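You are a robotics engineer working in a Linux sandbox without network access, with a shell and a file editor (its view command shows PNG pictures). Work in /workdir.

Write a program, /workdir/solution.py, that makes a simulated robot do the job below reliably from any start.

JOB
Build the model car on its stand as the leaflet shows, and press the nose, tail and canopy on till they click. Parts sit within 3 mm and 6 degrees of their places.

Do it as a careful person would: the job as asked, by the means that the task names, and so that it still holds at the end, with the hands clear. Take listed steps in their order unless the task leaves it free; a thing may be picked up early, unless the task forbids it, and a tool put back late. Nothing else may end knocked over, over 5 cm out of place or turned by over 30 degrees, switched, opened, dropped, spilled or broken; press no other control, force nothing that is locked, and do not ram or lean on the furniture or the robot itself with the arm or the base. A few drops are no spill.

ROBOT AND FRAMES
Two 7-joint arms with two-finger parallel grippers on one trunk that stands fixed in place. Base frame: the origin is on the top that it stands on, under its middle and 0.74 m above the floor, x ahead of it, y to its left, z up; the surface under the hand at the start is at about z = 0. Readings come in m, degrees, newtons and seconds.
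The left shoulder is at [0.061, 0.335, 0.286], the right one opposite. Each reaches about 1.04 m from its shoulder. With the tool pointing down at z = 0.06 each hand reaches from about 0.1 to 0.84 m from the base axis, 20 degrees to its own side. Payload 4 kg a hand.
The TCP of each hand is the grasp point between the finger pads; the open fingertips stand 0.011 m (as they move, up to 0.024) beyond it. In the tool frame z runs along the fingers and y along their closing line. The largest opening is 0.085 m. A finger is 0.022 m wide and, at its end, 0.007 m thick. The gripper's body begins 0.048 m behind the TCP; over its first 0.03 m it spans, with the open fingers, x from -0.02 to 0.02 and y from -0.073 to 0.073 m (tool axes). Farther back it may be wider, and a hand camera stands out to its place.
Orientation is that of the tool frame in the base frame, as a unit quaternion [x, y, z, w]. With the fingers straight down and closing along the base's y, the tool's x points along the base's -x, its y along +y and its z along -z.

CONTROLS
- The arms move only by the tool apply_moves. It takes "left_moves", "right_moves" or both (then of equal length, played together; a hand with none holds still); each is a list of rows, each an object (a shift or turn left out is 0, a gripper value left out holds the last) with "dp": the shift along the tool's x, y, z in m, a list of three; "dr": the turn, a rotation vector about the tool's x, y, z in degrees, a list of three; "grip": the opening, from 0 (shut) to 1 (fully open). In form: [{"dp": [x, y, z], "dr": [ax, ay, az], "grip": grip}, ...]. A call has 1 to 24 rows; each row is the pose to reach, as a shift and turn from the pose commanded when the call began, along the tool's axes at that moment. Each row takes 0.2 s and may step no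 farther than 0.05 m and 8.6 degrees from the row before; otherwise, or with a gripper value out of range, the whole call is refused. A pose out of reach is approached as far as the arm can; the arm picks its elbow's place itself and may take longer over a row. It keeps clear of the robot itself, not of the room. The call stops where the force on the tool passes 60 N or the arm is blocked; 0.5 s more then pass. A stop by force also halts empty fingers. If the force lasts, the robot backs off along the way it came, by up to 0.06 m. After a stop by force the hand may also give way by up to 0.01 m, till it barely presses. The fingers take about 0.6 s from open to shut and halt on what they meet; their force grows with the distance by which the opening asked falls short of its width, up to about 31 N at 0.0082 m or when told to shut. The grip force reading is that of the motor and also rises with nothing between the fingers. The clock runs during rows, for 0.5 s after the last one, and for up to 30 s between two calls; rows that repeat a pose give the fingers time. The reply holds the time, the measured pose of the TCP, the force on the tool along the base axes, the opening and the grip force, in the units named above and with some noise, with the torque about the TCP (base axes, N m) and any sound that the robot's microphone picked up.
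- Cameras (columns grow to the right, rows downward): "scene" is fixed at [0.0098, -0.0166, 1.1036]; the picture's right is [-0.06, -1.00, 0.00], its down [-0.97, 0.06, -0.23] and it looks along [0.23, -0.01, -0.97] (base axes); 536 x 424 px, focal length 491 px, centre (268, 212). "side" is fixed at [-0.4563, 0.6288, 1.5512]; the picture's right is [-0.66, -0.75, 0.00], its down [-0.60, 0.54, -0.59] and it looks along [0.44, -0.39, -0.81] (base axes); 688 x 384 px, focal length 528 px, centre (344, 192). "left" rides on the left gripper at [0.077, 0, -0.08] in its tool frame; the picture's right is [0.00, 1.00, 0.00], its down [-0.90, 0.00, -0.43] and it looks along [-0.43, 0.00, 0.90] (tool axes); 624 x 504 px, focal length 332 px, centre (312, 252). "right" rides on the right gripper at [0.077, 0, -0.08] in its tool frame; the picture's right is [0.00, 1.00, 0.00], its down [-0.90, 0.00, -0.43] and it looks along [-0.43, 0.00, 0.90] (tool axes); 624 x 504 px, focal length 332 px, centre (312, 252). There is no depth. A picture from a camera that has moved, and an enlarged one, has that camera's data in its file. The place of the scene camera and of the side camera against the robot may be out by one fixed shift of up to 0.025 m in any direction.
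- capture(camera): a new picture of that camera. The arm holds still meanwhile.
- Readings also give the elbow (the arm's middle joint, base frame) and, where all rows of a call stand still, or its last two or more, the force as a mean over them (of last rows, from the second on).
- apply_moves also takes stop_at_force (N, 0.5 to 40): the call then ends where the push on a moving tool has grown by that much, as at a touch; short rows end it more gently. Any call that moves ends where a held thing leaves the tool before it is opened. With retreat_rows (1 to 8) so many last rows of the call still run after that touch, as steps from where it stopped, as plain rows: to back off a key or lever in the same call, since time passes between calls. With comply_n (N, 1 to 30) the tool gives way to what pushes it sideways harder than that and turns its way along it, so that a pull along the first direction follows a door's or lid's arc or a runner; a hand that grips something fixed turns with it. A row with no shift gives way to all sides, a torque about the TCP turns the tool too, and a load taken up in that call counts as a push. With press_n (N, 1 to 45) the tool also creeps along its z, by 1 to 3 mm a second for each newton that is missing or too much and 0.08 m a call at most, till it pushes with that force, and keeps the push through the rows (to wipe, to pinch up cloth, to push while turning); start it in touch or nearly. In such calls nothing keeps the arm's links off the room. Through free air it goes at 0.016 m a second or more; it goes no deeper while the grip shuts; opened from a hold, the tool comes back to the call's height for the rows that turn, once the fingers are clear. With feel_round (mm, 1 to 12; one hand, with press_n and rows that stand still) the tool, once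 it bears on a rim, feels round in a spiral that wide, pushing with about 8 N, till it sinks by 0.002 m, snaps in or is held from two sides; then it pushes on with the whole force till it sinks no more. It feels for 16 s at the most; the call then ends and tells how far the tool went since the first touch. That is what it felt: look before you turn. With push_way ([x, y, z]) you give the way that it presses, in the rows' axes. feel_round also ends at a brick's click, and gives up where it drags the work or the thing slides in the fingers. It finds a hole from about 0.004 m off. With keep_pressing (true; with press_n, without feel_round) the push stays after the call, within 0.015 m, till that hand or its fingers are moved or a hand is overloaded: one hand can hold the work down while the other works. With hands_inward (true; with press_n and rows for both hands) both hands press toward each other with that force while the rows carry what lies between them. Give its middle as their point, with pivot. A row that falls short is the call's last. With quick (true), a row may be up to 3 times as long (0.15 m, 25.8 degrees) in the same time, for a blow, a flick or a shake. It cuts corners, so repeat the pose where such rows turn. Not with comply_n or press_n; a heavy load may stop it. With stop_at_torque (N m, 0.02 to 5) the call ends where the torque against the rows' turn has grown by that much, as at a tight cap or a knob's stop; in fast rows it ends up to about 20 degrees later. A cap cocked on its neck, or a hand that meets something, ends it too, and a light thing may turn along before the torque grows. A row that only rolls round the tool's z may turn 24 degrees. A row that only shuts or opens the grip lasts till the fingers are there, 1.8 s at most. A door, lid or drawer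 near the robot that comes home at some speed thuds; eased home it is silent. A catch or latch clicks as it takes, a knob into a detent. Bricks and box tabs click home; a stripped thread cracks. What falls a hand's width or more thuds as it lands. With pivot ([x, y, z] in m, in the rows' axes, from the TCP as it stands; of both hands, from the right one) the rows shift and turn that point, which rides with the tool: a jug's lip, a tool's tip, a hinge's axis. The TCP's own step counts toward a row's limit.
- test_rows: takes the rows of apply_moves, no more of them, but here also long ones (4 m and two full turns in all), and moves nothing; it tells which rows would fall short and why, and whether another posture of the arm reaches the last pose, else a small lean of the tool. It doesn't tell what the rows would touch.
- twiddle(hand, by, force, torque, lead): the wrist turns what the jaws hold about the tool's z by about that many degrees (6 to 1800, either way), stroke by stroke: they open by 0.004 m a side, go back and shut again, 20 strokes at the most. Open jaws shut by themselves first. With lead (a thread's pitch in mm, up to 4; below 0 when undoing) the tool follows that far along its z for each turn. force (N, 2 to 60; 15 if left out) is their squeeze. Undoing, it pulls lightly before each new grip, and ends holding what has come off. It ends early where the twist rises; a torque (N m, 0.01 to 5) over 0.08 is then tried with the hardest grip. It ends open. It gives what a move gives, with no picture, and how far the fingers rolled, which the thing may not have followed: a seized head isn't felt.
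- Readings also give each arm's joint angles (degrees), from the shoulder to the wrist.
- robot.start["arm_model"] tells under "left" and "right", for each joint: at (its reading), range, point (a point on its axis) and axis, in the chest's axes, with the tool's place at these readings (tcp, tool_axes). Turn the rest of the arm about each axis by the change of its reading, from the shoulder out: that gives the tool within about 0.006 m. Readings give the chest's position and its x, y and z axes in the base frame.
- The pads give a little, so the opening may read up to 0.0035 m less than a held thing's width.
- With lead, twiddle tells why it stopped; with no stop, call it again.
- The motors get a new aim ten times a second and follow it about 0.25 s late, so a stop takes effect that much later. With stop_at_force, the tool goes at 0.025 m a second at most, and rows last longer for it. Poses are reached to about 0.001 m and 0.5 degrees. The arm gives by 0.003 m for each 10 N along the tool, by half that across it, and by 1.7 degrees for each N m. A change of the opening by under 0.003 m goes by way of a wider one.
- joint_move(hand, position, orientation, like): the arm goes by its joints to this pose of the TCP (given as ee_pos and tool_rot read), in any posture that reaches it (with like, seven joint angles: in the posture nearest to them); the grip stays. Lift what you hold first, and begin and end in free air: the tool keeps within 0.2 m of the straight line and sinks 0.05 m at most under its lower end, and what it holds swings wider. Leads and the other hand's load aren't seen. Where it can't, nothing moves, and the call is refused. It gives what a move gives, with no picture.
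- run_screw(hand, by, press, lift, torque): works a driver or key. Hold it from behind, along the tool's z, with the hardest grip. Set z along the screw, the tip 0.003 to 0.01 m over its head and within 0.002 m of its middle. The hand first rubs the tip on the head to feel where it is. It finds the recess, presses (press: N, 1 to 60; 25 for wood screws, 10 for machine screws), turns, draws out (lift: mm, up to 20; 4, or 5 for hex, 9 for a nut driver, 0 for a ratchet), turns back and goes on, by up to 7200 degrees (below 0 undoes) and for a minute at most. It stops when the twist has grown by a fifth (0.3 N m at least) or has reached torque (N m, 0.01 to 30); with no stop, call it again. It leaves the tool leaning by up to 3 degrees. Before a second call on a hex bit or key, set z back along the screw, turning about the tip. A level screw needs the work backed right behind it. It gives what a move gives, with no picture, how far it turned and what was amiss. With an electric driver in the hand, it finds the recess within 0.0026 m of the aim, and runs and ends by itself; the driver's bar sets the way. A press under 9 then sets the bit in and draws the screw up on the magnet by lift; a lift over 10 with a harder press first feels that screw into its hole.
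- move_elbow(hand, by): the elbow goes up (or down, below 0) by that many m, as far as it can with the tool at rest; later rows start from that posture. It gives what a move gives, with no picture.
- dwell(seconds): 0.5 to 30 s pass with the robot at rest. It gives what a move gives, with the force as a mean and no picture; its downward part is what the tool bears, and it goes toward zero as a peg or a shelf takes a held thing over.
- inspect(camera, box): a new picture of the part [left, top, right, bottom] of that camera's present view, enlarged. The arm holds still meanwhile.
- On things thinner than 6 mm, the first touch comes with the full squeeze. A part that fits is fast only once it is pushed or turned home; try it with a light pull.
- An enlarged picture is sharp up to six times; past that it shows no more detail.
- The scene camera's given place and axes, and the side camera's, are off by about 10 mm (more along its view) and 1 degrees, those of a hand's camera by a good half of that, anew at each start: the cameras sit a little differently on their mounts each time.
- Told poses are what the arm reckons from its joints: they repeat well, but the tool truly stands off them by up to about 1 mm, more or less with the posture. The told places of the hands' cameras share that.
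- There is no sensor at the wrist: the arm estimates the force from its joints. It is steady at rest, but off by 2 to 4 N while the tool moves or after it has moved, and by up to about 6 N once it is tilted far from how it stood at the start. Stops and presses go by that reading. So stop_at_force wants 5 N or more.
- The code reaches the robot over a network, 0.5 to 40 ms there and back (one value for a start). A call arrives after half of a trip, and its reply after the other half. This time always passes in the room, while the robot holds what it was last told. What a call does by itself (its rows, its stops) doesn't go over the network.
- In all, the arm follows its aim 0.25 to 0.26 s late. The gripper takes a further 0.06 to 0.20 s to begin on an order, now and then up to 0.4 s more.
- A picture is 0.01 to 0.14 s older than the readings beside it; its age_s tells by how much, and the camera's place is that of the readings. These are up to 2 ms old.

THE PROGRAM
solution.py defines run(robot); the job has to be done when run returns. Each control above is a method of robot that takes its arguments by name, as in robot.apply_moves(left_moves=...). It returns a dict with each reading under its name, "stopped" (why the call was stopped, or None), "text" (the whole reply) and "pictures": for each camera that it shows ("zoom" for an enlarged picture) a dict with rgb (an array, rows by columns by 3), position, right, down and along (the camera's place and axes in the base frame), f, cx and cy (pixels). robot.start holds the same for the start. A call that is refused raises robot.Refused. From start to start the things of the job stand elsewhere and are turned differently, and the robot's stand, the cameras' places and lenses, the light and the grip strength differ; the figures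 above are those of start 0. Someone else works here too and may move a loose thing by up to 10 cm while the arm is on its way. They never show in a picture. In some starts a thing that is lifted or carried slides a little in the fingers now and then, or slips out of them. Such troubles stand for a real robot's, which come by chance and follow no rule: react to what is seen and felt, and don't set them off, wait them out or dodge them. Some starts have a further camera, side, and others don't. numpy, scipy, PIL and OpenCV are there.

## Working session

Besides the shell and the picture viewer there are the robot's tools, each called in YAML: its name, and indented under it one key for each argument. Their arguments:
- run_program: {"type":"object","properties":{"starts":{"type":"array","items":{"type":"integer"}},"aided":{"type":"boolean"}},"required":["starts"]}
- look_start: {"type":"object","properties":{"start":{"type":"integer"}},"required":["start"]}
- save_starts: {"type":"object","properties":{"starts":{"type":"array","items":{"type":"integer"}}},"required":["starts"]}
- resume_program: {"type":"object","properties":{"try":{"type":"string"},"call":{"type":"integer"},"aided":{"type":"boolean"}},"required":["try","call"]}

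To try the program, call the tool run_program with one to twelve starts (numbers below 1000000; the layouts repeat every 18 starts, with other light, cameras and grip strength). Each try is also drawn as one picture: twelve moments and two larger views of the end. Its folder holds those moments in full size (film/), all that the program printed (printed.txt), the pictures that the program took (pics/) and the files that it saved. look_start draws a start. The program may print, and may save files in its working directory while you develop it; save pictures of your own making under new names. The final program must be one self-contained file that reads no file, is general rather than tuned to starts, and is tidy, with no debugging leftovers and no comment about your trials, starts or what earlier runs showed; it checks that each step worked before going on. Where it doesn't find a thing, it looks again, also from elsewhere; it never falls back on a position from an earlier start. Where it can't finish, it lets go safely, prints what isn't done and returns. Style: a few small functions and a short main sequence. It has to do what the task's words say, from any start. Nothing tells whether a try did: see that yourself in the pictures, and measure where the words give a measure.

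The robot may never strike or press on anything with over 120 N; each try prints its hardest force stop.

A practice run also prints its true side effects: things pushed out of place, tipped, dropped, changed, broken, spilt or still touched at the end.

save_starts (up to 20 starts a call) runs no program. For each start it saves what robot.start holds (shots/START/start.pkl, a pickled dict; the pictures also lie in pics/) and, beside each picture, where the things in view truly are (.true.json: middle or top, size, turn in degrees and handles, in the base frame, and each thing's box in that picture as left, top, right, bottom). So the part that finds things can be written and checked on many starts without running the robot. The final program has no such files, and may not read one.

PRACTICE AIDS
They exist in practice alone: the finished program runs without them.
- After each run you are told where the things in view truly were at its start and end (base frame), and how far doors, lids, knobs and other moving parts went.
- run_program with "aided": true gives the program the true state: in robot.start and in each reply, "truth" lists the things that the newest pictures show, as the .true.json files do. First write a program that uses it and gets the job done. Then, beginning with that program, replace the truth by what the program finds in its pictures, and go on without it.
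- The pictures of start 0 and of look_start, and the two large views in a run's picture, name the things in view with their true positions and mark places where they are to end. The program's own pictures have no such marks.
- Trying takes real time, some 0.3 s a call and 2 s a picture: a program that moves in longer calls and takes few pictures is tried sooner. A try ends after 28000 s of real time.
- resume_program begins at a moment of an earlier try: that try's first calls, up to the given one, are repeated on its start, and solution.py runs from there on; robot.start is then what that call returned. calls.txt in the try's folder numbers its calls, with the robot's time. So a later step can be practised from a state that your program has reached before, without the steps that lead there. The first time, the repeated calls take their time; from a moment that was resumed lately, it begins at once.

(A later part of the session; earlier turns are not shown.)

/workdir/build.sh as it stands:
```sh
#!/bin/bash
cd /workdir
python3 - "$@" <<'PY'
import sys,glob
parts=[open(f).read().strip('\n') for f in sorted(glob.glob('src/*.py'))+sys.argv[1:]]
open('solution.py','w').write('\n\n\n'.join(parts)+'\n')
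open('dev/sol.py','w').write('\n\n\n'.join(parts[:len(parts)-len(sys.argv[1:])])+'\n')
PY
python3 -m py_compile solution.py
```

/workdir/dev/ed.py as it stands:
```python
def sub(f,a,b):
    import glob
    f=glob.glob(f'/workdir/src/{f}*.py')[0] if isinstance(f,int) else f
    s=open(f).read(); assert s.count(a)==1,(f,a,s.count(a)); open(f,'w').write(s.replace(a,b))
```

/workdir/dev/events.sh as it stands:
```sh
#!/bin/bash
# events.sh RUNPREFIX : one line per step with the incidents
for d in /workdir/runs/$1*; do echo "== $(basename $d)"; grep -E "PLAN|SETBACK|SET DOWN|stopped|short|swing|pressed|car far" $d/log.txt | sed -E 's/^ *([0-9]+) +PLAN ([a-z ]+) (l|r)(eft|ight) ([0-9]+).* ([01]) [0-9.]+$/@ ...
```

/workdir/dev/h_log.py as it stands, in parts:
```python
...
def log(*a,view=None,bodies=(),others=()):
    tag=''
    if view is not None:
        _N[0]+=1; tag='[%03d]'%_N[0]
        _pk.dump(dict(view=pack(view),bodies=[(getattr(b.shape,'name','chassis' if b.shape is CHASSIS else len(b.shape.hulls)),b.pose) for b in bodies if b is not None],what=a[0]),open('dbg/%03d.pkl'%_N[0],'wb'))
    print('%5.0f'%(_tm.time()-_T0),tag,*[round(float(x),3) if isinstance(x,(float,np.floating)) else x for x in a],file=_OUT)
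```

```bash
cd /workdir && cat src/8_* dev/h_log.py dev/ev.sh dev/g.sh; sed -n 128,146p src/2_*
```

```text
# ---------------------------------------------------------------- the job

ATTEMPTS = 16
NUDGES = MM * np.array([0 * X, 0 * X, X, -X, 0 * X, 0.7 * Y, -0.7 * Y])


class Job:
    """The two arms at the bench."""

    def __init__(self, robot):
        self.bench, self.sounds = Bench(np.eye(4)), []
        self.arms = [Arm(robot, name, self.sounds) for name in ('left', 'right')]
        self.working, self.lost_at, self.checks_due, self.nudges = self.arms[0], None, 0, cycle(NUDGES)

    def park(self, arm):
        place = downward((0.35, self.bench.board[1, 3] + 0.53 * arm.side, 0.25), 0)
        if not np.allclose(arm.aim, place, atol=0.03):
            arm.travel(place)

    def use(self, arm):
        """Gets the other arm out of this one's way."""
        self.park(self.arms[arm.side > 0])
        self.working = arm
        return arm

    def persist(self, action, *arguments):
        """Tries an action till it reports success, getting the hands free after each setback."""
        reason = 'no grasp led to its place'
        for _ in range(ATTEMPTS):
            try:
                if action(*arguments):
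                    return
            except Setback as setback:
                log('SETBACK', setback)
                reason, self.lost_at = setback, self.working.tool[:3, 3]
                self.working.troubles.append(self.working.goal)
                self.get_clear()
        raise Setback(reason)

    def get_clear(self):
        """Draws each hand back from whatever it is near."""
        for arm in self.arms:
            if arm.tool[2, 3] < 0.22:
                with suppress(Setback):
                    arm.glide([pose(0.05 * Z) @ arm.tool if arm.held else arm.tool @ BACK_OFF], pace=0.3)

    def get_ready(self, arm):
        """Calibrates an arm's camera, brings the second arm into line with the first, and looks over the arm's side."""
        arm.camera_offset = np.zeros(3)
        car = calibrate(self.use(arm))
        if self.arms[arm.side > 0].board_colour is None:
            self.bench, arm.wall = Bench(car), car[1, 3] - TO_WALL
        elif norm(offset := (self.bench.car - car)[:3, 3]) < 5 * MM:
            arm.camera_offset = offset
            arm.shift_readings(offset)
        else:
            self.bench.car = car
        for aside in (0.13, 0.4):
            survey(arm, self.bench, self.bench.board[:3, 3] + (0.02, aside * arm.side, 0), 0.19)
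        return True

    def find(self, part):
        """The loose parts of this kind. If one is missing, looks for it where it was lost, and then all round."""
        bench, middle = self.bench, self.bench.board[:3, 3]
        stretches = [middle + (ahead, aside * side, 0) for ahead, aside, side in product((0.06, -0.02), (0.25, 0.05, 0.45), SIDES)]
        looks = [(point, 0.3, None) for point in stretches] + [(point, 0.15, part) for point in stretches[:6]]
        if self.lost_at is not None:
            near = np.clip(self.lost_at, middle - (0, 0.45, 0), middle + (0.06, 0.45, 0))
            looks = [(near, 0.25, None), (near, 0.15, part)] + looks
        for point, width, lost in looks:
            if not bench.missing(part, LIKELY if lost or self.lost_at is None else SURE):
                break
            survey(self.use(self.arms[int(point[1] < middle[1])]), bench, point, width, lost)
        found = [body for body in bench.loose if body.shape is part]
        if not found:
            bench.loose, self.checks_due = [], 1
            raise Setback(f'no {part.name} is to be seen')
        in_the_way = [body for body in found if bench.ground(body.corners).max() > 0.02
                      and not any(bench.in_place(body, later) for later in LEAFLET[bench.done + 1:])]
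        return in_the_way or found

    def fetch(self, step):
        """Picks the step's part up, turning it over from hand to hand if need be; gives the arm that holds it."""
        bodies = self.find(step.part)
        picks = Picks(self.bench, self.arms, bodies)
        plan = (picks.to_mount(step) or picks.to_stand_up() or picks.to_hand_over() or picks.to_shift()
                or Picks(self.bench, self.arms, bodies, askew=True).to_shift())
        if not plan:
            self.bench.loose = [body for body in self.bench.loose if body.shape is not step.part and body.score > SURE]
            if any(self.bench.in_place(body, step) for body in bodies):
                self.checks_due = 1
            else:
                self.drag(bodies[0])
            raise Setback(f'the {step.part.name} cannot be gripped where it lies')
        arm, body, grasp, *second = plan
        log('PLAN', step.part.name, arm.name, grasp.cost, grasp.width, grasp.tool[:3, 2], len(second), arm.reply['time_s'])
        self.use(arm).travel(body.pose @ grasp.tool @ BACK_OFF, FULLY_OPEN)
        body = see_loose(arm, self.bench, body)
        self.bench.loose.remove(body)
        arm.take(body, grasp)
        arm.glide([pose(0.05 * Z) @ arm.aim], pace=0.4)
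        see_held(arm)
        return self.hand_over(arm, *second) if second else arm

    def drag(self, body):
        """Draws a part to where there is more room, under the shut fingertips."""
        if plan := plan_drag(self.bench, self.arms, body):
            arm, touch, shift = plan
            log('DRAG', arm.name, body.shape.name, body.centre, shift, touch[:3, 2])
            self.use(arm).touch(touch)
            arm.follow([pose(share * shift) @ arm.aim for share in np.linspace(0, 1, 16)], press_n=7)
            log('  dragged', (arm.tool - touch)[:3, 3] / MM, arm.reading('force'))
            arm.lift_off()

    def hand_over(self, giver, grasp):
        """Passes the held part to the other arm, and gives that arm."""
        taker = self.arms[giver.side > 0]
        giver.travel(plan_meeting(self.bench, giver, taker, giver.grasp, grasp)[1])
        taker.travel(giver.tool @ giver.held.pose @ grasp.tool @ pose(-0.1 * Z), grasp.width + SPREAD)
        see_held(giver)
        body, gap = giver.held.moved(giver.tool), gap_between_hands(giver.grasp, grasp)
        if gap < 0.5 * MM or angle_between(taker.aim, body.pose @ grasp.tool) > 30:
            raise Setback('the hands would meet')
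        taker.take(body, grasp)
        self.working = taker
        giver.let_go(giver.held_width + SPREAD)
        giver.glide([giver.aim @ pose(-0.03 * Z)])
        see_held(self.use(taker))
        return taker

    def set_down(self, arm):
        """Puts the held part on a free spot."""
        with suppress(Setback):
            see_held(arm)
        body = plan_set_down(self.bench, self.arms, self.use(arm))
        log('SET DOWN', body.centre, body.pose[2, :3])
        arm.travel(pose(0.045 * Z) @ body.pose @ arm.grasp.tool)
        with suppress(Setback):
            see_held(arm)
        goal = body.pose @ arm.grasp.tool
        if arm.creep(pose(0.008 * Z) @ goal, 7, speed=0.025) < 3 * MM:
            arm.creep(pose(-0.5 * MM * Z) @ goal, 7)
        self.bench.loose.append(arm.held.moved(arm.tool))
        arm.let_go(arm.held_width + SPREAD)

    def line_up(self, arm, place, trust):
        """Looks at the held part and at the car; gives the tool's pose that seats the part, if that is right below."""
        see_held(arm, trust)
        goal = see_car(arm, self.bench, arm.held.moved(arm.tool)) @ place @ arm.grasp.tool
        return goal if norm((goal - arm.tool)[:2, 3]) < 5 * MM and angle_between(goal, arm.tool) < 6 else None

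    def insert(self, arm, step, place, height):
        """Lowers the held part from over its place, the last bit by feel; tells whether it went in."""
        entry, outward = (step.guided + 7) * MM * Z, 1.5 * MM * unit(self.bench.car[:3, :2] @ step.position[:2])
        if (goal := self.line_up(arm, place, 0)) is None:
            return False
        arm.glide([raised(pose(outward) @ goal, arm.aim[2, 3])])
        if arm.creep(pose(entry + outward) @ goal, 8, speed=0.025) > 2 * MM or (goal := self.line_up(arm, place, 0.15)) is None:
            return False
        goal = pose(goal[:3, :3] @ next(self.nudges) * (1, 1, 0)) @ goal
        arm.glide([pose(entry) @ goal])
        self.sounds.clear()
        arm.creep(pose(height * Z) @ goal, 8)
        log('  lowered', height / MM, (arm.tool - goal)[:3, 3] / MM, arm.reading('force'))
        return (arm.tool - goal)[2, 3] < max(height + MM, step.guided * MM)

    def mount(self, arm, step):
        """Carries the held part to its place, puts it in and lets go; tells whether this grasp allowed that."""
        for _ in range(4):
            if not (plan := plan_mount(self.bench, arm, step)):
                return False
            place, height = plan
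            over = pose((arm.skyline - Body(step.part, place).corners[:, 2].min()) * Z)
            arm.travel(over @ self.bench.car @ place @ arm.grasp.tool)
            if self.insert(arm, step, place, height):
                self.checks_due = 2
                arm.let_go(arm.held_width + RELEASE)
                return True
            arm.glide([raised(arm.aim, arm.goal[2, 3])], pace=0.3)
        raise Setback(f'the {step.part.name} does not go into its place')

    def clicked(self):
        return any(word in sound for sound in self.sounds for word in ('snap', 'click'))

    def press(self, step):
        """Presses the part with the shut fingers, harder and harder if it is to click; gives how high it then stands."""
        touch = downward(apply(self.bench.car @ step.place, np.multiply(step.top, MM)) + fingertip(0) * Z, 0)
        arm = self.use(min(self.arms, key=lambda arm: arm.strain(touch)[0] + 3 * (arm is not self.working)))
        arm.touch(touch)
        for force in (8, 12, 17, 24, 32) if step.clicks else (8,):
            if step.clicks and self.clicked():
                break
            arm.follow([arm.aim] * 6, press_n=force)
            arm.aim = arm.tool
            log('  press', force, (arm.tool - touch)[:3, 3] / MM, arm.reading('force'), self.sounds)
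        proud = (arm.tool - touch)[2, 3]
        arm.lift_off()
        arm.glide([touch @ BACK_OFF], pace=0.3)
        return proud

    def attempt(self, step):
        """One try at a step of the leaflet; tells whether its part now sits in its place."""
        for arm in self.arms:
            if arm.held:
                self.set_down(arm)
        if self.checks_due:
            self.working.travel(downward((self.bench.car @ step.place)[:3, 3] + 0.11 * Z, 0))
        return (self.checks_due or self.mount(self.fetch(step), step)) and self.make_sure(step)

    def make_sure(self, step):
        """Looks at the part that was put on, and presses it home if it is to click or may not be fully down."""
        down, seen = see_mounted(self.working, self.bench, step)
        if down and self.bench.in_place(seen, step, 1.1 * MM, 3) and not step.clicks:
            return True
        if self.bench.in_place(seen, step):
            proud = self.press(step)
            _, seen = see_mounted(self.working, self.bench, step)
            log('  pressed', proud / MM, self.sounds)
            if -5 * MM < proud < 2 * MM and self.bench.in_place(seen, step, 2.6 * MM, 7) and (self.clicked() or not step.clicks):
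                return True
        self.checks_due -= 1
        self.bench.loose += [seen] if seen and not self.checks_due else []
        raise Setback(f'the {step.part.name} does not sit in its place')

    def carry_out(self, step):
        for arm in self.arms:
            arm.skyline, arm.troubles = self.bench.built.corners[:, 2].max() + 0.015, []
        self.persist(self.attempt, step)
        self.bench.done += 1
        self.sounds.clear()
        self.lost_at, self.checks_due, self.nudges = None, 0, cycle(NUDGES)

    def leave(self):
        """Sets down what is still held and takes both hands away from the car."""
        for arm in sorted(self.arms, key=lambda arm: arm is not self.working):
            if arm.held:
                self.set_down(arm)
            self.park(arm)
        return True

    def empty_hands(self):
        """Lowers what is still held onto whatever lies below it, and lets go."""
        for arm in self.arms:
            if arm.held:
                with suppress(Setback):
                    arm.creep(pose(-arm.held.moved(arm.tool).corners[:, 2].min() * Z) @ arm.aim, 7, speed=0.025)
                    arm.let_go(arm.held_width + SPREAD)


def run(robot):
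    job = Job(robot)
    try:
        for arm in reversed(job.arms):
            job.persist(job.get_ready, arm)
        for step in LEAFLET:
            job.carry_out(step)
        print('The car is built.')
    except Setback as setback:
        print(f"Stopped: {setback}. Not mounted: {', '.join(step.part.name for step in LEAFLET[job.bench.done:])}.")
    with suppress(Setback):
        job.persist(job.leave)
    job.empty_hands()
import pickle as _pk, time as _tm, os as _os
np.set_printoptions(precision=3, suppress=True, linewidth=170)
_N=[0]; _T0=_tm.time(); _OUT=open('log.txt','w',buffering=1); _os.makedirs('dbg',exist_ok=True)
def pack(view):
    return dict(told=view.told,pose=view.pose,f=view.f,middle=view.middle,png=cv2.imencode('.png',view.rgb)[1],board=view.board_colour,hands=[(b.pose,round(2000*b.shape.hulls[0].points[:,1].min())) for b in view.blockers])
def log(*a,view=None,bodies=(),others=()):
    tag=''
    if view is not None:
        _N[0]+=1; tag='[%03d]'%_N[0]
        _pk.dump(dict(view=pack(view),bodies=[(getattr(b.shape,'name','chassis' if b.shape is CHASSIS else len(b.shape.hulls)),b.pose) for b in bodies if b is not None],what=a[0]),open('dbg/%03d.pkl'%_N[0],'wb'))
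    print('%5.0f'%(_tm.time()-_T0),tag,*[round(float(x),3) if isinstance(x,(float,np.floating)) else x for x in a],file=_OUT)
#!/bin/bash
# ev.sh RUN : only the incidents
/workdir/dev/events.sh $1 | sed -E 's/@[0-9]+ //g; s/the held thing left the t\|//g; s/SETBACK (the )?/!/g; s/ out of the fingers//g; s/wheel set/W/g; s/battery block/B/g; s/cabin floor/F/g; s/dashboard/D/g; s/side panel/P/g; s/rear wing/G/g; s/canopy/C/g; s/seat/S/g; s/nose/N/g; s/tail/T/g; s/p-?[0-9.]+\|/p|/g; s/\|/ /g' | cut -c1-${W:-420}
#!/bin/bash
# g.sh RUN FROM TO : log lines in that span of seconds
awk -v a=$2 -v b=$3 '$1>=a && $1<=b' /workdir/runs/$1/log.txt | grep -vE "${X:- elbow }" | sed -E 's/ +/ /g; s/(\.[0-9]{2})[0-9]+/\1/g; s/\[ /[/g; s/ \]/]/g' | sed -E "s/stopped in row [0-9]+ .(left|right) hand.: //; s/the force on the tool changed[^[]*/touch /; s/; the commanded[^[]*/ /" | cut -c1-${W:-130}
BATTERY = Part('battery block', 'blue',
               [np.vstack([block(0, 0, 24, 18, 0.6, 10, 0.5), box(23.4, 17.4, (0,))])]
               + [box(0.45, 16.3, (9, 10.2)) + (x, 0, 0) for x in (-12, 0, 12)],
               [((x, 0, 5), Y, 36, 2) for x in (0, 17, -17)] + [((0, 0, 5), X, 48, 2)], reversible=True)
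FLOOR = Part('cabin floor', 'beige',
             [np.vstack([box(43, 27, (1.3, 8)), box(41.7, 25.7, (0,))]), block(32, 0, 3, 12, 8, 15.3)]
             + [block(-12, 11.5 * s, 6, 4, 8, 14.3) for s in SIDES]
             + [socket(36, 0, 3.25, 8.25), socket(-36, 0, 3.25, 4.25)],
             [((x, 0, 5), Y, 54, 3.5) for x in (0, 30, -30)] + [((-12, 0, 11), Y, 31, 2)])
SEAT = Part('seat', 'amber',
            [block(0, 0, 14, 9, 0, 9.5, 1.5), socket(-1, 0, 6.35, 4.35),
             both_sides([(-13.9, 9, 8.5), (-5.8, 9, 8.5), (-18, 9, 24), (-11.5, 9, 24), (-19, 5, 30), (-14, 5, 30)])],
            [((-13, 0, 19), (0.95, 0, 0.3), 7, 6), ((-5, 0, 10), Y, 18, 7), ((8, 0, 5), Y, 18, 3)])
SEAT.rests = [up for up in SEAT.rests if not 0.1 < abs(up[1]) < 0.9]
DASHBOARD = Part('dashboard', 'dark',
                 [block(0, 0, 7, 24, 0, 15, 2), socket(0, 0, 3.25, 12.25), box((-10.5, -7), (6, 17.2), (12.3, 13.7)),
                  lathe([(-0.7, 6.6), (0, 7), (0.7, 6.6)], 12)[:, [1, 0, 2]] + (-10.8, 11.6, 13)],
                 [((-2, 0, 8), Y, 48, 5), ((0, -10, 8), X, 14, 5), ((0, -19, 6), X, 14, 3)])
PANEL = Part('side panel', 'orange',
```

```bash
cd /workdir && grep -n "blocked" runs/023_start28/log.txt runs/023_start6/log.txt runs/021_*/log.txt runs/019_*/log.txt | cut -c1-420
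```

```text
runs/023_start28/log.txt:355: 1366    stopped right stopped in row 5 (right hand): the arm was blocked (upper arm on something outside); the commanded pose is now the measured one [-2.   0.7 -0.2] [ 0.388 -0.409  0.096]
runs/023_start28/log.txt:357: 1366  SETBACK stopped in row 5 (right hand): the arm was blocked (upper arm on something outside); the commanded pose is now the measured one
runs/023_start6/log.txt:264: 1163    stopped right stopped (right hand): the arm was blocked; the commanded pose is now the measured one [ 0.5 -1.5 -1.7] [ 0.386 -0.317  0.186]
runs/023_start6/log.txt:265: 1163  SETBACK stopped (right hand): the arm was blocked; the commanded pose is now the measured one
```

```bash
cd /workdir && sed -n 335,372p runs/023_start28/log.txt | sed -E 's/ +/ /g' | cut -c1-220; echo; sed -n 250,275p runs/023_start6/log.txt | sed -E 's/ +/ /g' | cut -c1-220; grep -h calibrated runs/023_start28/log.txt runs/023_start6/log.txt;  grep -h survey runs/023_start28/log.txt runs/023_start6/log.txt | head -30
```

```text
 1313 [168] before pick 0.991 [ 0.261 -0.644 0.069] [-0.014 -0.164 0.291]
 1316 gripped 0.059 0.059 26.0 [-1.4 0.6 0.2] [ 0.48 0.063 -0.032]
 1318 [169] held 0.808 [-0.702 0.152 0.426] [-0.126 -0.064 -0.471]
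 1318 elbow right [ 0.23 -0.305 0.67 ] [ 0.18 -0.298 0.688]
 1321 [170] held 0.801 [ 0.14 0.204 -0.213] [ 0.601 -0.259 0.264]
 1327 [171] car 0.64 0.916 [-0.105 0.467 0.006] [ 0. -0. -0.238]
 1331 [172] held 0.788 [ 0.066 -0.183 -0.023] [-0.003 0.222 0.052]
 1334 [173] car 0.5 0.768 [-0.173 -0.427 0.004] [ 0. -0. 0.115]
 1336 lowered 3.5 [ 0.265 -0.181 3.702] [-1.3 1.8 -0.8]
 1342 [174] car 0.582 0.863 [0.207 0.021 0.021] [ 0. -0. 0.094]
 1344 [175] mounted canopy 0.409 [-0.335 -0.302 0.104] [-0.007 0.07 0.096] 0.938 [-0.205 0.053 1.952]
 1344 elbow right [ 0.173 -0.204 0.671] [ 0.163 -0.196 0.671]
 1354 [176] car 0.673 0.827 [-0.122 -0.046 0.021] [-0. -0. -0.104]
 1356 [177] mounted canopy 0.911 [0.046 0.065 0.353] [-0.094 -0.01 0.016] 0.898 [0.165 0.065 0.701]
 1356 pressed -0.096 ['heard: snap']
 1359 PLAN rear wing right 1.298 0.024 [ 0. 0. -1.] 0 1028.7
 1359 elbow right [ 0.132 -0.187 0.675] [ 0.157 -0.206 0.676]
 1361 wide [ 0.17 -0.572 0.612] [ 0.385 -0.407 0.107] [-0.022 0.257 -0.966] [-63.7 39.8 -56.4 117.4 25.6 45.9 90. ]
 1365 [178] before pick 0.866 [ 0.224 -0.092 -1.007] [1.39 0.318 0.003]
 1366 wide [ 0.177 -0.576 0.607] [ 0.388 -0.409 0.096] [-0.015 0.256 -0.967] [-62.8 41. -54.8 117.7 26.8 44.1 89.6]
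 1366 stopped right stopped in row 5 (right hand): the arm was blocked (upper arm on something outside); the commanded pose is now the measured one [-2. 0.7 -0.2] [ 0.388 -0.409 0.096]
 1366 short right [0. 0. 0.] [-62.8 41. -54.8 117.7 26.8 44.1 89.6] [-2. 0.7 -0.2]
 1366 SETBACK stopped in row 5 (right hand): the arm was blocked (upper arm on something outside); the commanded pose is now the measured one
 1367 wide [ 0.133 -0.56 0.631] [ 0.389 -0.427 0.163] [-0.016 0.258 -0.966] [-70.2 35.7 -62.3 111.3 20.2 56.3 95.7]
 1367 elbow right [ 0.133 -0.56 0.631] [ 0.189 -0.405 0.679]
 1370 [179] survey [ 0.366 -0.409 0. ] None
 1374 [180] found rear wing 0.76 [ 0.385 -0.386 0.021] [-0. 0. 1.]
 1374 PLAN rear wing right 1.298 0.024 [ 0. 0. -1.] 0 1045.4
 1374 elbow right [ 0.038 -0.243 0.697] [ 0.004 -0.317 0.703]
 1379 [181] before pick 0.915 [-0.359 2.155 -4.744] [15.186 0.278 -0.848]
 1380 wide [ 0.194 -0.541 0.624] [ 0.388 -0.405 0.093] [-0.035 0.261 -0.965] [-55.8 37. -44.3 117.3 16.6 42.2 -80.3]
 1382 wide [ 0.237 -0.55 0.598] [ 0.386 -0.39 0.04 ] [-0.035 0.261 -0.965] [-49.8 42.7 -38.3 120.9 21.5 32.1 -84.8]
 1382 wide [ 0.237 -0.55 0.598] [ 0.386 -0.39 0.04 ] [-0.035 0.261 -0.965] [-49.8 42.7 -38.4 120.9 21.5 32.1 -84.8]
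 1382 gripped 0.024 0.024 25.9 [-1.4 -0.5 0. ] [0.119 0.334 0.208]
 1384 wide [ 0.2 -0.537 0.625] [ 0.386 -0.391 0.09 ] [-0.035 0.261 -0.965] [-54.3 37. -44.6 118.9 17.1 40.4 -82.7]
 1385 [182] held 0.989 [-0.256 -0.142 0.177] [ 0.118 -0.564 -0.201]
 1385 SHOVE [-47.049 84.674 0. ] [ 0. 0. 10.914]
 1385 elbow right [ 0.2 -0.537 0.625] [ 0.195 -0.393 0.679]

 1039 [129] found tail 0.323 [ 0.277 -0.156 0.045] [ 0.877 0.064 -0.476]
 1039 elbow right [ 0.066 -0.333 0.707] [ 0.065 -0.333 0.707]
 1044 [130] survey [ 0.309 -0.079 0. ] nose
 1079 [131] found nose 0.579 [ 0.278 -0.15 0.038] [-0.626 0.171 -0.761]
 1105 PLAN nose right 8.808 0.035 [ 0.929 -0.249 0.276] 0 766.6
 1105 elbow right [ 0.066 -0.333 0.707] [ 0.065 -0.333 0.707]
 1144 [132] before pick 0.627 [-0.17 0.057 -1.217] [ 0.142 -0.034 -0.083]
 1151 gripped 0.036 0.035 31.1 [ 1.1 -1.6 -0.3] [ 0.109 0.365 -0.093]
 1154 [133] held 0.648 [ 3.095 0.119 -4.693] [ 3.002 -0.48 0.523]
 1156 [134] held 0.648 [ 3.095 0.119 -4.693] [ 3.002 -0.48 0.523]
 1156 SET DOWN [ 0.394 -0.295 0.058] [-0.051 0.999 0.007]
 1156 elbow right [ 0.229 -0.302 0.67 ] [ 0.174 -0.341 0.691]
 1156 swing [-47.993 53.267 0. 117.638 -54.166 77.498 -2.72 ] [ 11.2 23.8 18.2 141.1 -53.9 48.1 -105.7]
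 1163 wide [ 0.251 -0.554 0.587] [ 0.386 -0.317 0.186] [ 0.2 0.925 -0.323] [-48.4 44.4 -3.2 119.8 -52. 78.8 -10.7]
 1163 stopped right stopped (right hand): the arm was blocked; the commanded pose is now the measured one [ 0.5 -1.5 -1.7] [ 0.386 -0.317 0.186]
 1163 SETBACK stopped (right hand): the arm was blocked; the commanded pose is now the measured one
 1165 wide [ 0.224 -0.523 0.622] [ 0.386 -0.317 0.236] [ 0.2 0.925 -0.323] [-48.5 37. -3.2 119.1 -51.4 83.8 -17. ]
 1166 SET DOWN [ 0.394 -0.295 0.058] [-0.051 0.999 0.007]
 1166 elbow right [ 0.224 -0.523 0.622] [ 0.231 -0.516 0.623]
 1170 SETBACK the nose slipped out of the fingers
 1170 stopped right stopped in row 2 (right hand): the held thing left the tool; the commanded pose is now the measured one [ 0.9 -2.3 -0.4] [ 0.3 -0.336 0.15 ]
 1170 short right [0. 0. 0.] [ 20.1 54.6 -28.9 110.6 39.9 97.3 -4.7] [ 0.9 -2.3 -0.4]
 1170 elbow right [ 0.383 -0.219 0.532] [ 0.309 -0.131 0.561]
 1172 [135] survey [ 0.304 -0.337 0. ] None
 1206 [136] found nose 0.697 [ 0.226 -0.334 0.026] [-0.222 0. -0.975]
 1208 PLAN nose right 2.403 0.058 [0. 0.707 0.707] 1 840.5
   37  calibrated right [-5.694  5.264  0.03 ] [ 0.749  0.037 -0.197] [-0.     0.006  0.178] 0.086
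  258  calibrated left [1.908 4.906 3.562] [ 0.49  -0.397 -0.236] [-0.003  0.001  0.026] 0.138
   27  calibrated right [-2.77  -1.261 -3.996] [ 0.044 -0.028 -0.278] [0.004 0.003 0.21 ] 0.141
  255  calibrated left [-1.792 -6.554 -8.322] [ 0.181 -0.782 -0.461] [0.011 0.007 0.065] 0.085
   40 [007] survey [ 0.326 -0.125  0.   ] None
  174 [013] survey [ 0.326 -0.395  0.   ] None
  261 [023] survey [0.326 0.135 0.   ] None
  322 [028] survey [0.326 0.405 0.   ] None
  518 [071] survey [0.366 0.455 0.   ] None
 1031 [137] survey [ 0.306 -0.194  0.   ] None
 1370 [179] survey [ 0.366 -0.409  0.   ] None
   31 [007] survey [ 0.324 -0.125  0.   ] None
  180 [016] survey [ 0.324 -0.395  0.   ] None
  259 [025] survey [0.324 0.135 0.   ] None
  320 [030] survey [0.324 0.405 0.   ] None
  425 [051] survey [0.347 0.091 0.   ] None
  426 [052] survey [0.347 0.091 0.   ] battery block
  652 [095] survey [0.364 0.138 0.   ] None
  707 [099] survey [ 0.304 -0.049  0.   ] None
  857 [111] survey [0.324 0.043 0.   ] None
 1011 [128] survey [ 0.309 -0.079  0.   ] None
 1044 [130] survey [ 0.309 -0.079  0.   ] nose
 1172 [135] survey [ 0.304 -0.337  0.   ] None
 1311 [145] survey [0.364 0.187 0.   ] None
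 1340 [148] survey [0.364 0.185 0.   ] None
 1447 [162] survey [0.305 0.084 0.   ] None
 1449 [163] survey [0.305 0.084 0.   ] tail
 1586 [177] survey [0.304 0.007 0.   ] None
 1588 [178] survey [0.304 0.007 0.   ] canopy
 1675 [192] survey [0.304 0.097 0.   ] None
 1676 [193] survey [0.304 0.097 0.   ] rear wing
 1765 [195] survey [0.304 0.096 0.   ] None
 1766 [196] survey [0.304 0.096 0.   ] rear wing
```

```bash
cd /workdir && for d in runs/01[89]_* runs/02[0-6]_*; do if [ -f $d/log.txt ]; then n=$(grep -c ' wide ' $d/log.txt); if [ $n -gt 0 ]; then m=$(grep ' wide ' $d/log.txt | sed -E 's/.*wide \[ *([-0-9.]+) +([-0-9.]+) +([-0-9.]+).*/\2/' | sort -g | head -1); s=$(grep -m1 survey $d/log.txt | sed -E 's/.*survey \[ *([-0-9.]+) +([-0-9.]+).*/\2/'); echo $d $n $m $s; fi; fi; done
```

```text
runs/018_start18 1 -0.513 -0.226
runs/018_start19 4 -0.577 -0.176
runs/018_start35 16 -0.59 -0.225
runs/019_start28 5 -0.542 -0.125
runs/019_start31 8 -0.551 -0.225
runs/019_start40 5 -0.693 -0.326
runs/021_start70 1 -0.519 -0.125
runs/021_start71 3 -0.514 -0.227
runs/023_start1 2 -0.521 -0.176
runs/023_start28 7 -0.576 -0.125
runs/023_start5 9 -0.622 -0.224
runs/023_start6 7 -0.558 -0.125
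```

```bash
cd /workdir && grep -l move_elbow -r src_0* dev 2>/dev/null | head; python3 - <<'E'
import glob,re,numpy as np
rows=[]
for d in sorted(glob.glob('runs/01[89]_*')+glob.glob('runs/02[0-6]_*')):
    try: L=open(d+'/log.txt').read().splitlines()
    except: continue
    sy=None
    for l in L:
        if 'survey' in l and sy is None:
            sy=float(re.findall(r'-?\d+\.\d*',l.split('survey')[1])[1])+0.13
        if 'elbow right' in l and sy is not None:
            v=list(map(float,re.findall(r'-?\d+\.\d*',l.split('right')[1])))
            rows.append((v[1]-sy,v[4]-sy,d))
a=np.array([r[:2] for r in rows])
print(len(a))
for lo in np.arange(-0.55,-0.1,0.04):
    m=(a[:,1]>=lo)&(a[:,1]<lo+0.04)
    if m.any(): print('%.2f'%lo,m.sum(),np.percentile(a[m,0],[0,5,50,100]).round(3))
print(sum(open(f).read().count('  swing') for f in glob.glob('runs/021_*/log.txt')))
E
```

```text
1337
-0.55 1 [-0.528 -0.528 -0.528 -0.528]
-0.51 2 [-0.488 -0.488 -0.488 -0.488]
-0.47 39 [-0.46  -0.458 -0.448 -0.422]
-0.43 26 [-0.565 -0.549 -0.394 -0.297]
-0.39 306 [-0.466 -0.384 -0.35  -0.248]
-0.35 151 [-0.528 -0.384 -0.326 -0.186]
-0.31 122 [-0.518 -0.398 -0.298 -0.074]
-0.27 90 [-0.524 -0.362 -0.252 -0.032]
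-0.23 145 [-0.456 -0.266 -0.207 -0.032]
-0.19 117 [-0.425 -0.237 -0.163  0.042]
-0.15 157 [-0.224 -0.197 -0.129  0.035]
-0.11 80 [-0.163 -0.147 -0.081  0.12 ]
7
```

```bash
cd /workdir && head -c 900 runs/021_start70/calls.txt; ls runs/021_start70; grep -B6 -A2 ' wide ' runs/021_start70/log.txt runs/018_start19/log.txt runs/019_start28/log.txt -h | grep -E "elbow|wide|swing|PLAN|--" | sed -E 's/ +/ /g' | cut -c1-200
```

```text
1 5.4 s apply_moves
2 6.5 s apply_moves
3 11.9 s apply_moves
4 13.0 s apply_moves
5 13.0 s capture
6 15.5 s apply_moves
7 15.5 s inspect
8 16.4 s capture
9 18.4 s apply_moves
10 18.5 s inspect
11 21.4 s apply_moves
12 21.4 s inspect
13 24.7 s apply_moves
14 24.7 s inspect
15 29.8 s apply_moves
16 29.9 s inspect
17 33.6 s apply_moves
18 33.6 s inspect
19 39.1 s apply_moves
20 39.1 s capture
21 39.2 s inspect
22 44.5 s inspect
23 58.2 s inspect
24 59.2 s inspect
25 60.5 s inspect
26 61.9 s inspect
27 66.2 s apply_moves
28 66.3 s capture
29 66.4 s inspect
30 85.1 s inspect
31 92.6 s inspect
32 93.4 s inspect
33 96.3 s inspect
34 100.2 s apply_moves
35 104.2 s apply_moves
36 104.2 s capture
37 106.6 s apply_moves
38 106.6 s inspect
39 107.3 s capture
40 109.2 s apply_moves
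41 109.2 s inspect
42 112.0 s apply_moves
43 112.1 s inspect
44 115.3 s apply_moves
45 115.3 s inspect
46 120.3 s apply_calls.txt
dbg
film
film.png
log.txt
pics
printed.txt
solution.py
 1115 elbow right [ 0.301 -0.341 0.63 ] [ 0.248 -0.384 0.659]
 1121 elbow left [0.126 0.364 0.7 ] [0.117 0.377 0.7 ]
 1135 wide [ 0.424 -0.519 0.379] [0.395 0.071 0.19 ] [ 0.002 0.923 -0.386] [-25.9 78.1 -81. 123. -65. -10.2 57.7]
 1135 elbow right [ 0.424 -0.519 0.379] [ 0.314 -0.248 0.611]
--
 660 PLAN canopy right 13.082 0.059 [ 0.26 0. -0.966] 0 445.4
 660 elbow left [0.158 0.229 0.682] [0.155 0.227 0.683]
 663 elbow right [ 0.106 -0.429 0.692] [ 0.13 -0.397 0.695]
 669 wide [ 0.085 -0.51 0.665] [ 0.197 -0.48 0.082] [ 0.197 0.355 -0.914] [-80.4 25.7 -8.2 137.8 -23.6 35.9 -1.1]
 671 wide [ 0.095 -0.577 0.625] [ 0.208 -0.46 0.032] [ 0.197 0.355 -0.914] [-80.7 36.5 -13.8 142.3 -30.7 20.2 3.8]
 674 wide [ 0.096 -0.576 0.625] [ 0.208 -0.46 0.032] [ 0.195 0.357 -0.913] [-80.5 36.4 -13.6 142.2 -30.5 20.4 3.8]
 675 wide [ 0.093 -0.505 0.667] [ 0.209 -0.46 0.082] [ 0.195 0.357 -0.913] [-77.7 25.1 -9.6 140.4 -26.4 33.3 -1.9]
 676 elbow right [ 0.093 -0.505 0.667] [ 0.091 -0.431 0.693]
--
 1116 elbow right [ 0.134 -0.17 0.668] [ 0.166 -0.194 0.67 ]
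 1130 PLAN rear wing right 1.298 0.024 [ 0. 0. -1.] 0 754.5
 1130 elbow right [ 0.086 -0.146 0.663] [ 0.157 -0.206 0.676]
 1133 wide [ 0.182 -0.517 0.642] [ 0.385 -0.407 0.109] [-0.013 0.249 -0.968] [-55.2 32.6 -41.4 118.1 10.9 42.1 105.3]
 1136 wide [ 0.196 -0.528 0.631] [ 0.387 -0.404 0.093] [-0.027 0.266 -0.963] [-53.8 35.4 -40.1 117.9 11.9 40.8 104.6]
 1137 wide [ 0.239 -0.542 0.602] [ 0.385 -0.39 0.04 ] [-0.029 0.276 -0.961] [-48.4 41.7 -35.1 121.3 15.8 30.8 101.3]
 1138 wide [ 0.238 -0.542 0.603] [ 0.385 -0.391 0.041] [-0.029 0.276 -0.961] [-48.7 41.7 -35.2 121.2 15.7 31. 101.4]
 1140 wide [ 0.201 -0.526 0.63 ] [ 0.386 -0.391 0.09 ] [-0.027 0.275 -0.961] [-52.6 35.6 -40.6 119. 11.8 39.4 103. ]
 1141 elbow right [ 0.201 -0.526 0.63 ] [ 0.195 -0.395 0.679]
```

```bash
cd /workdir && PYTHONPATH=dev python3 - <<'E'
from ed import sub
sub(5,"self.wall + 0.23","self.wall + 0.25")
E
./build.sh dev/h_log.py && cp -r src src_027
```

```text
(no output)
```

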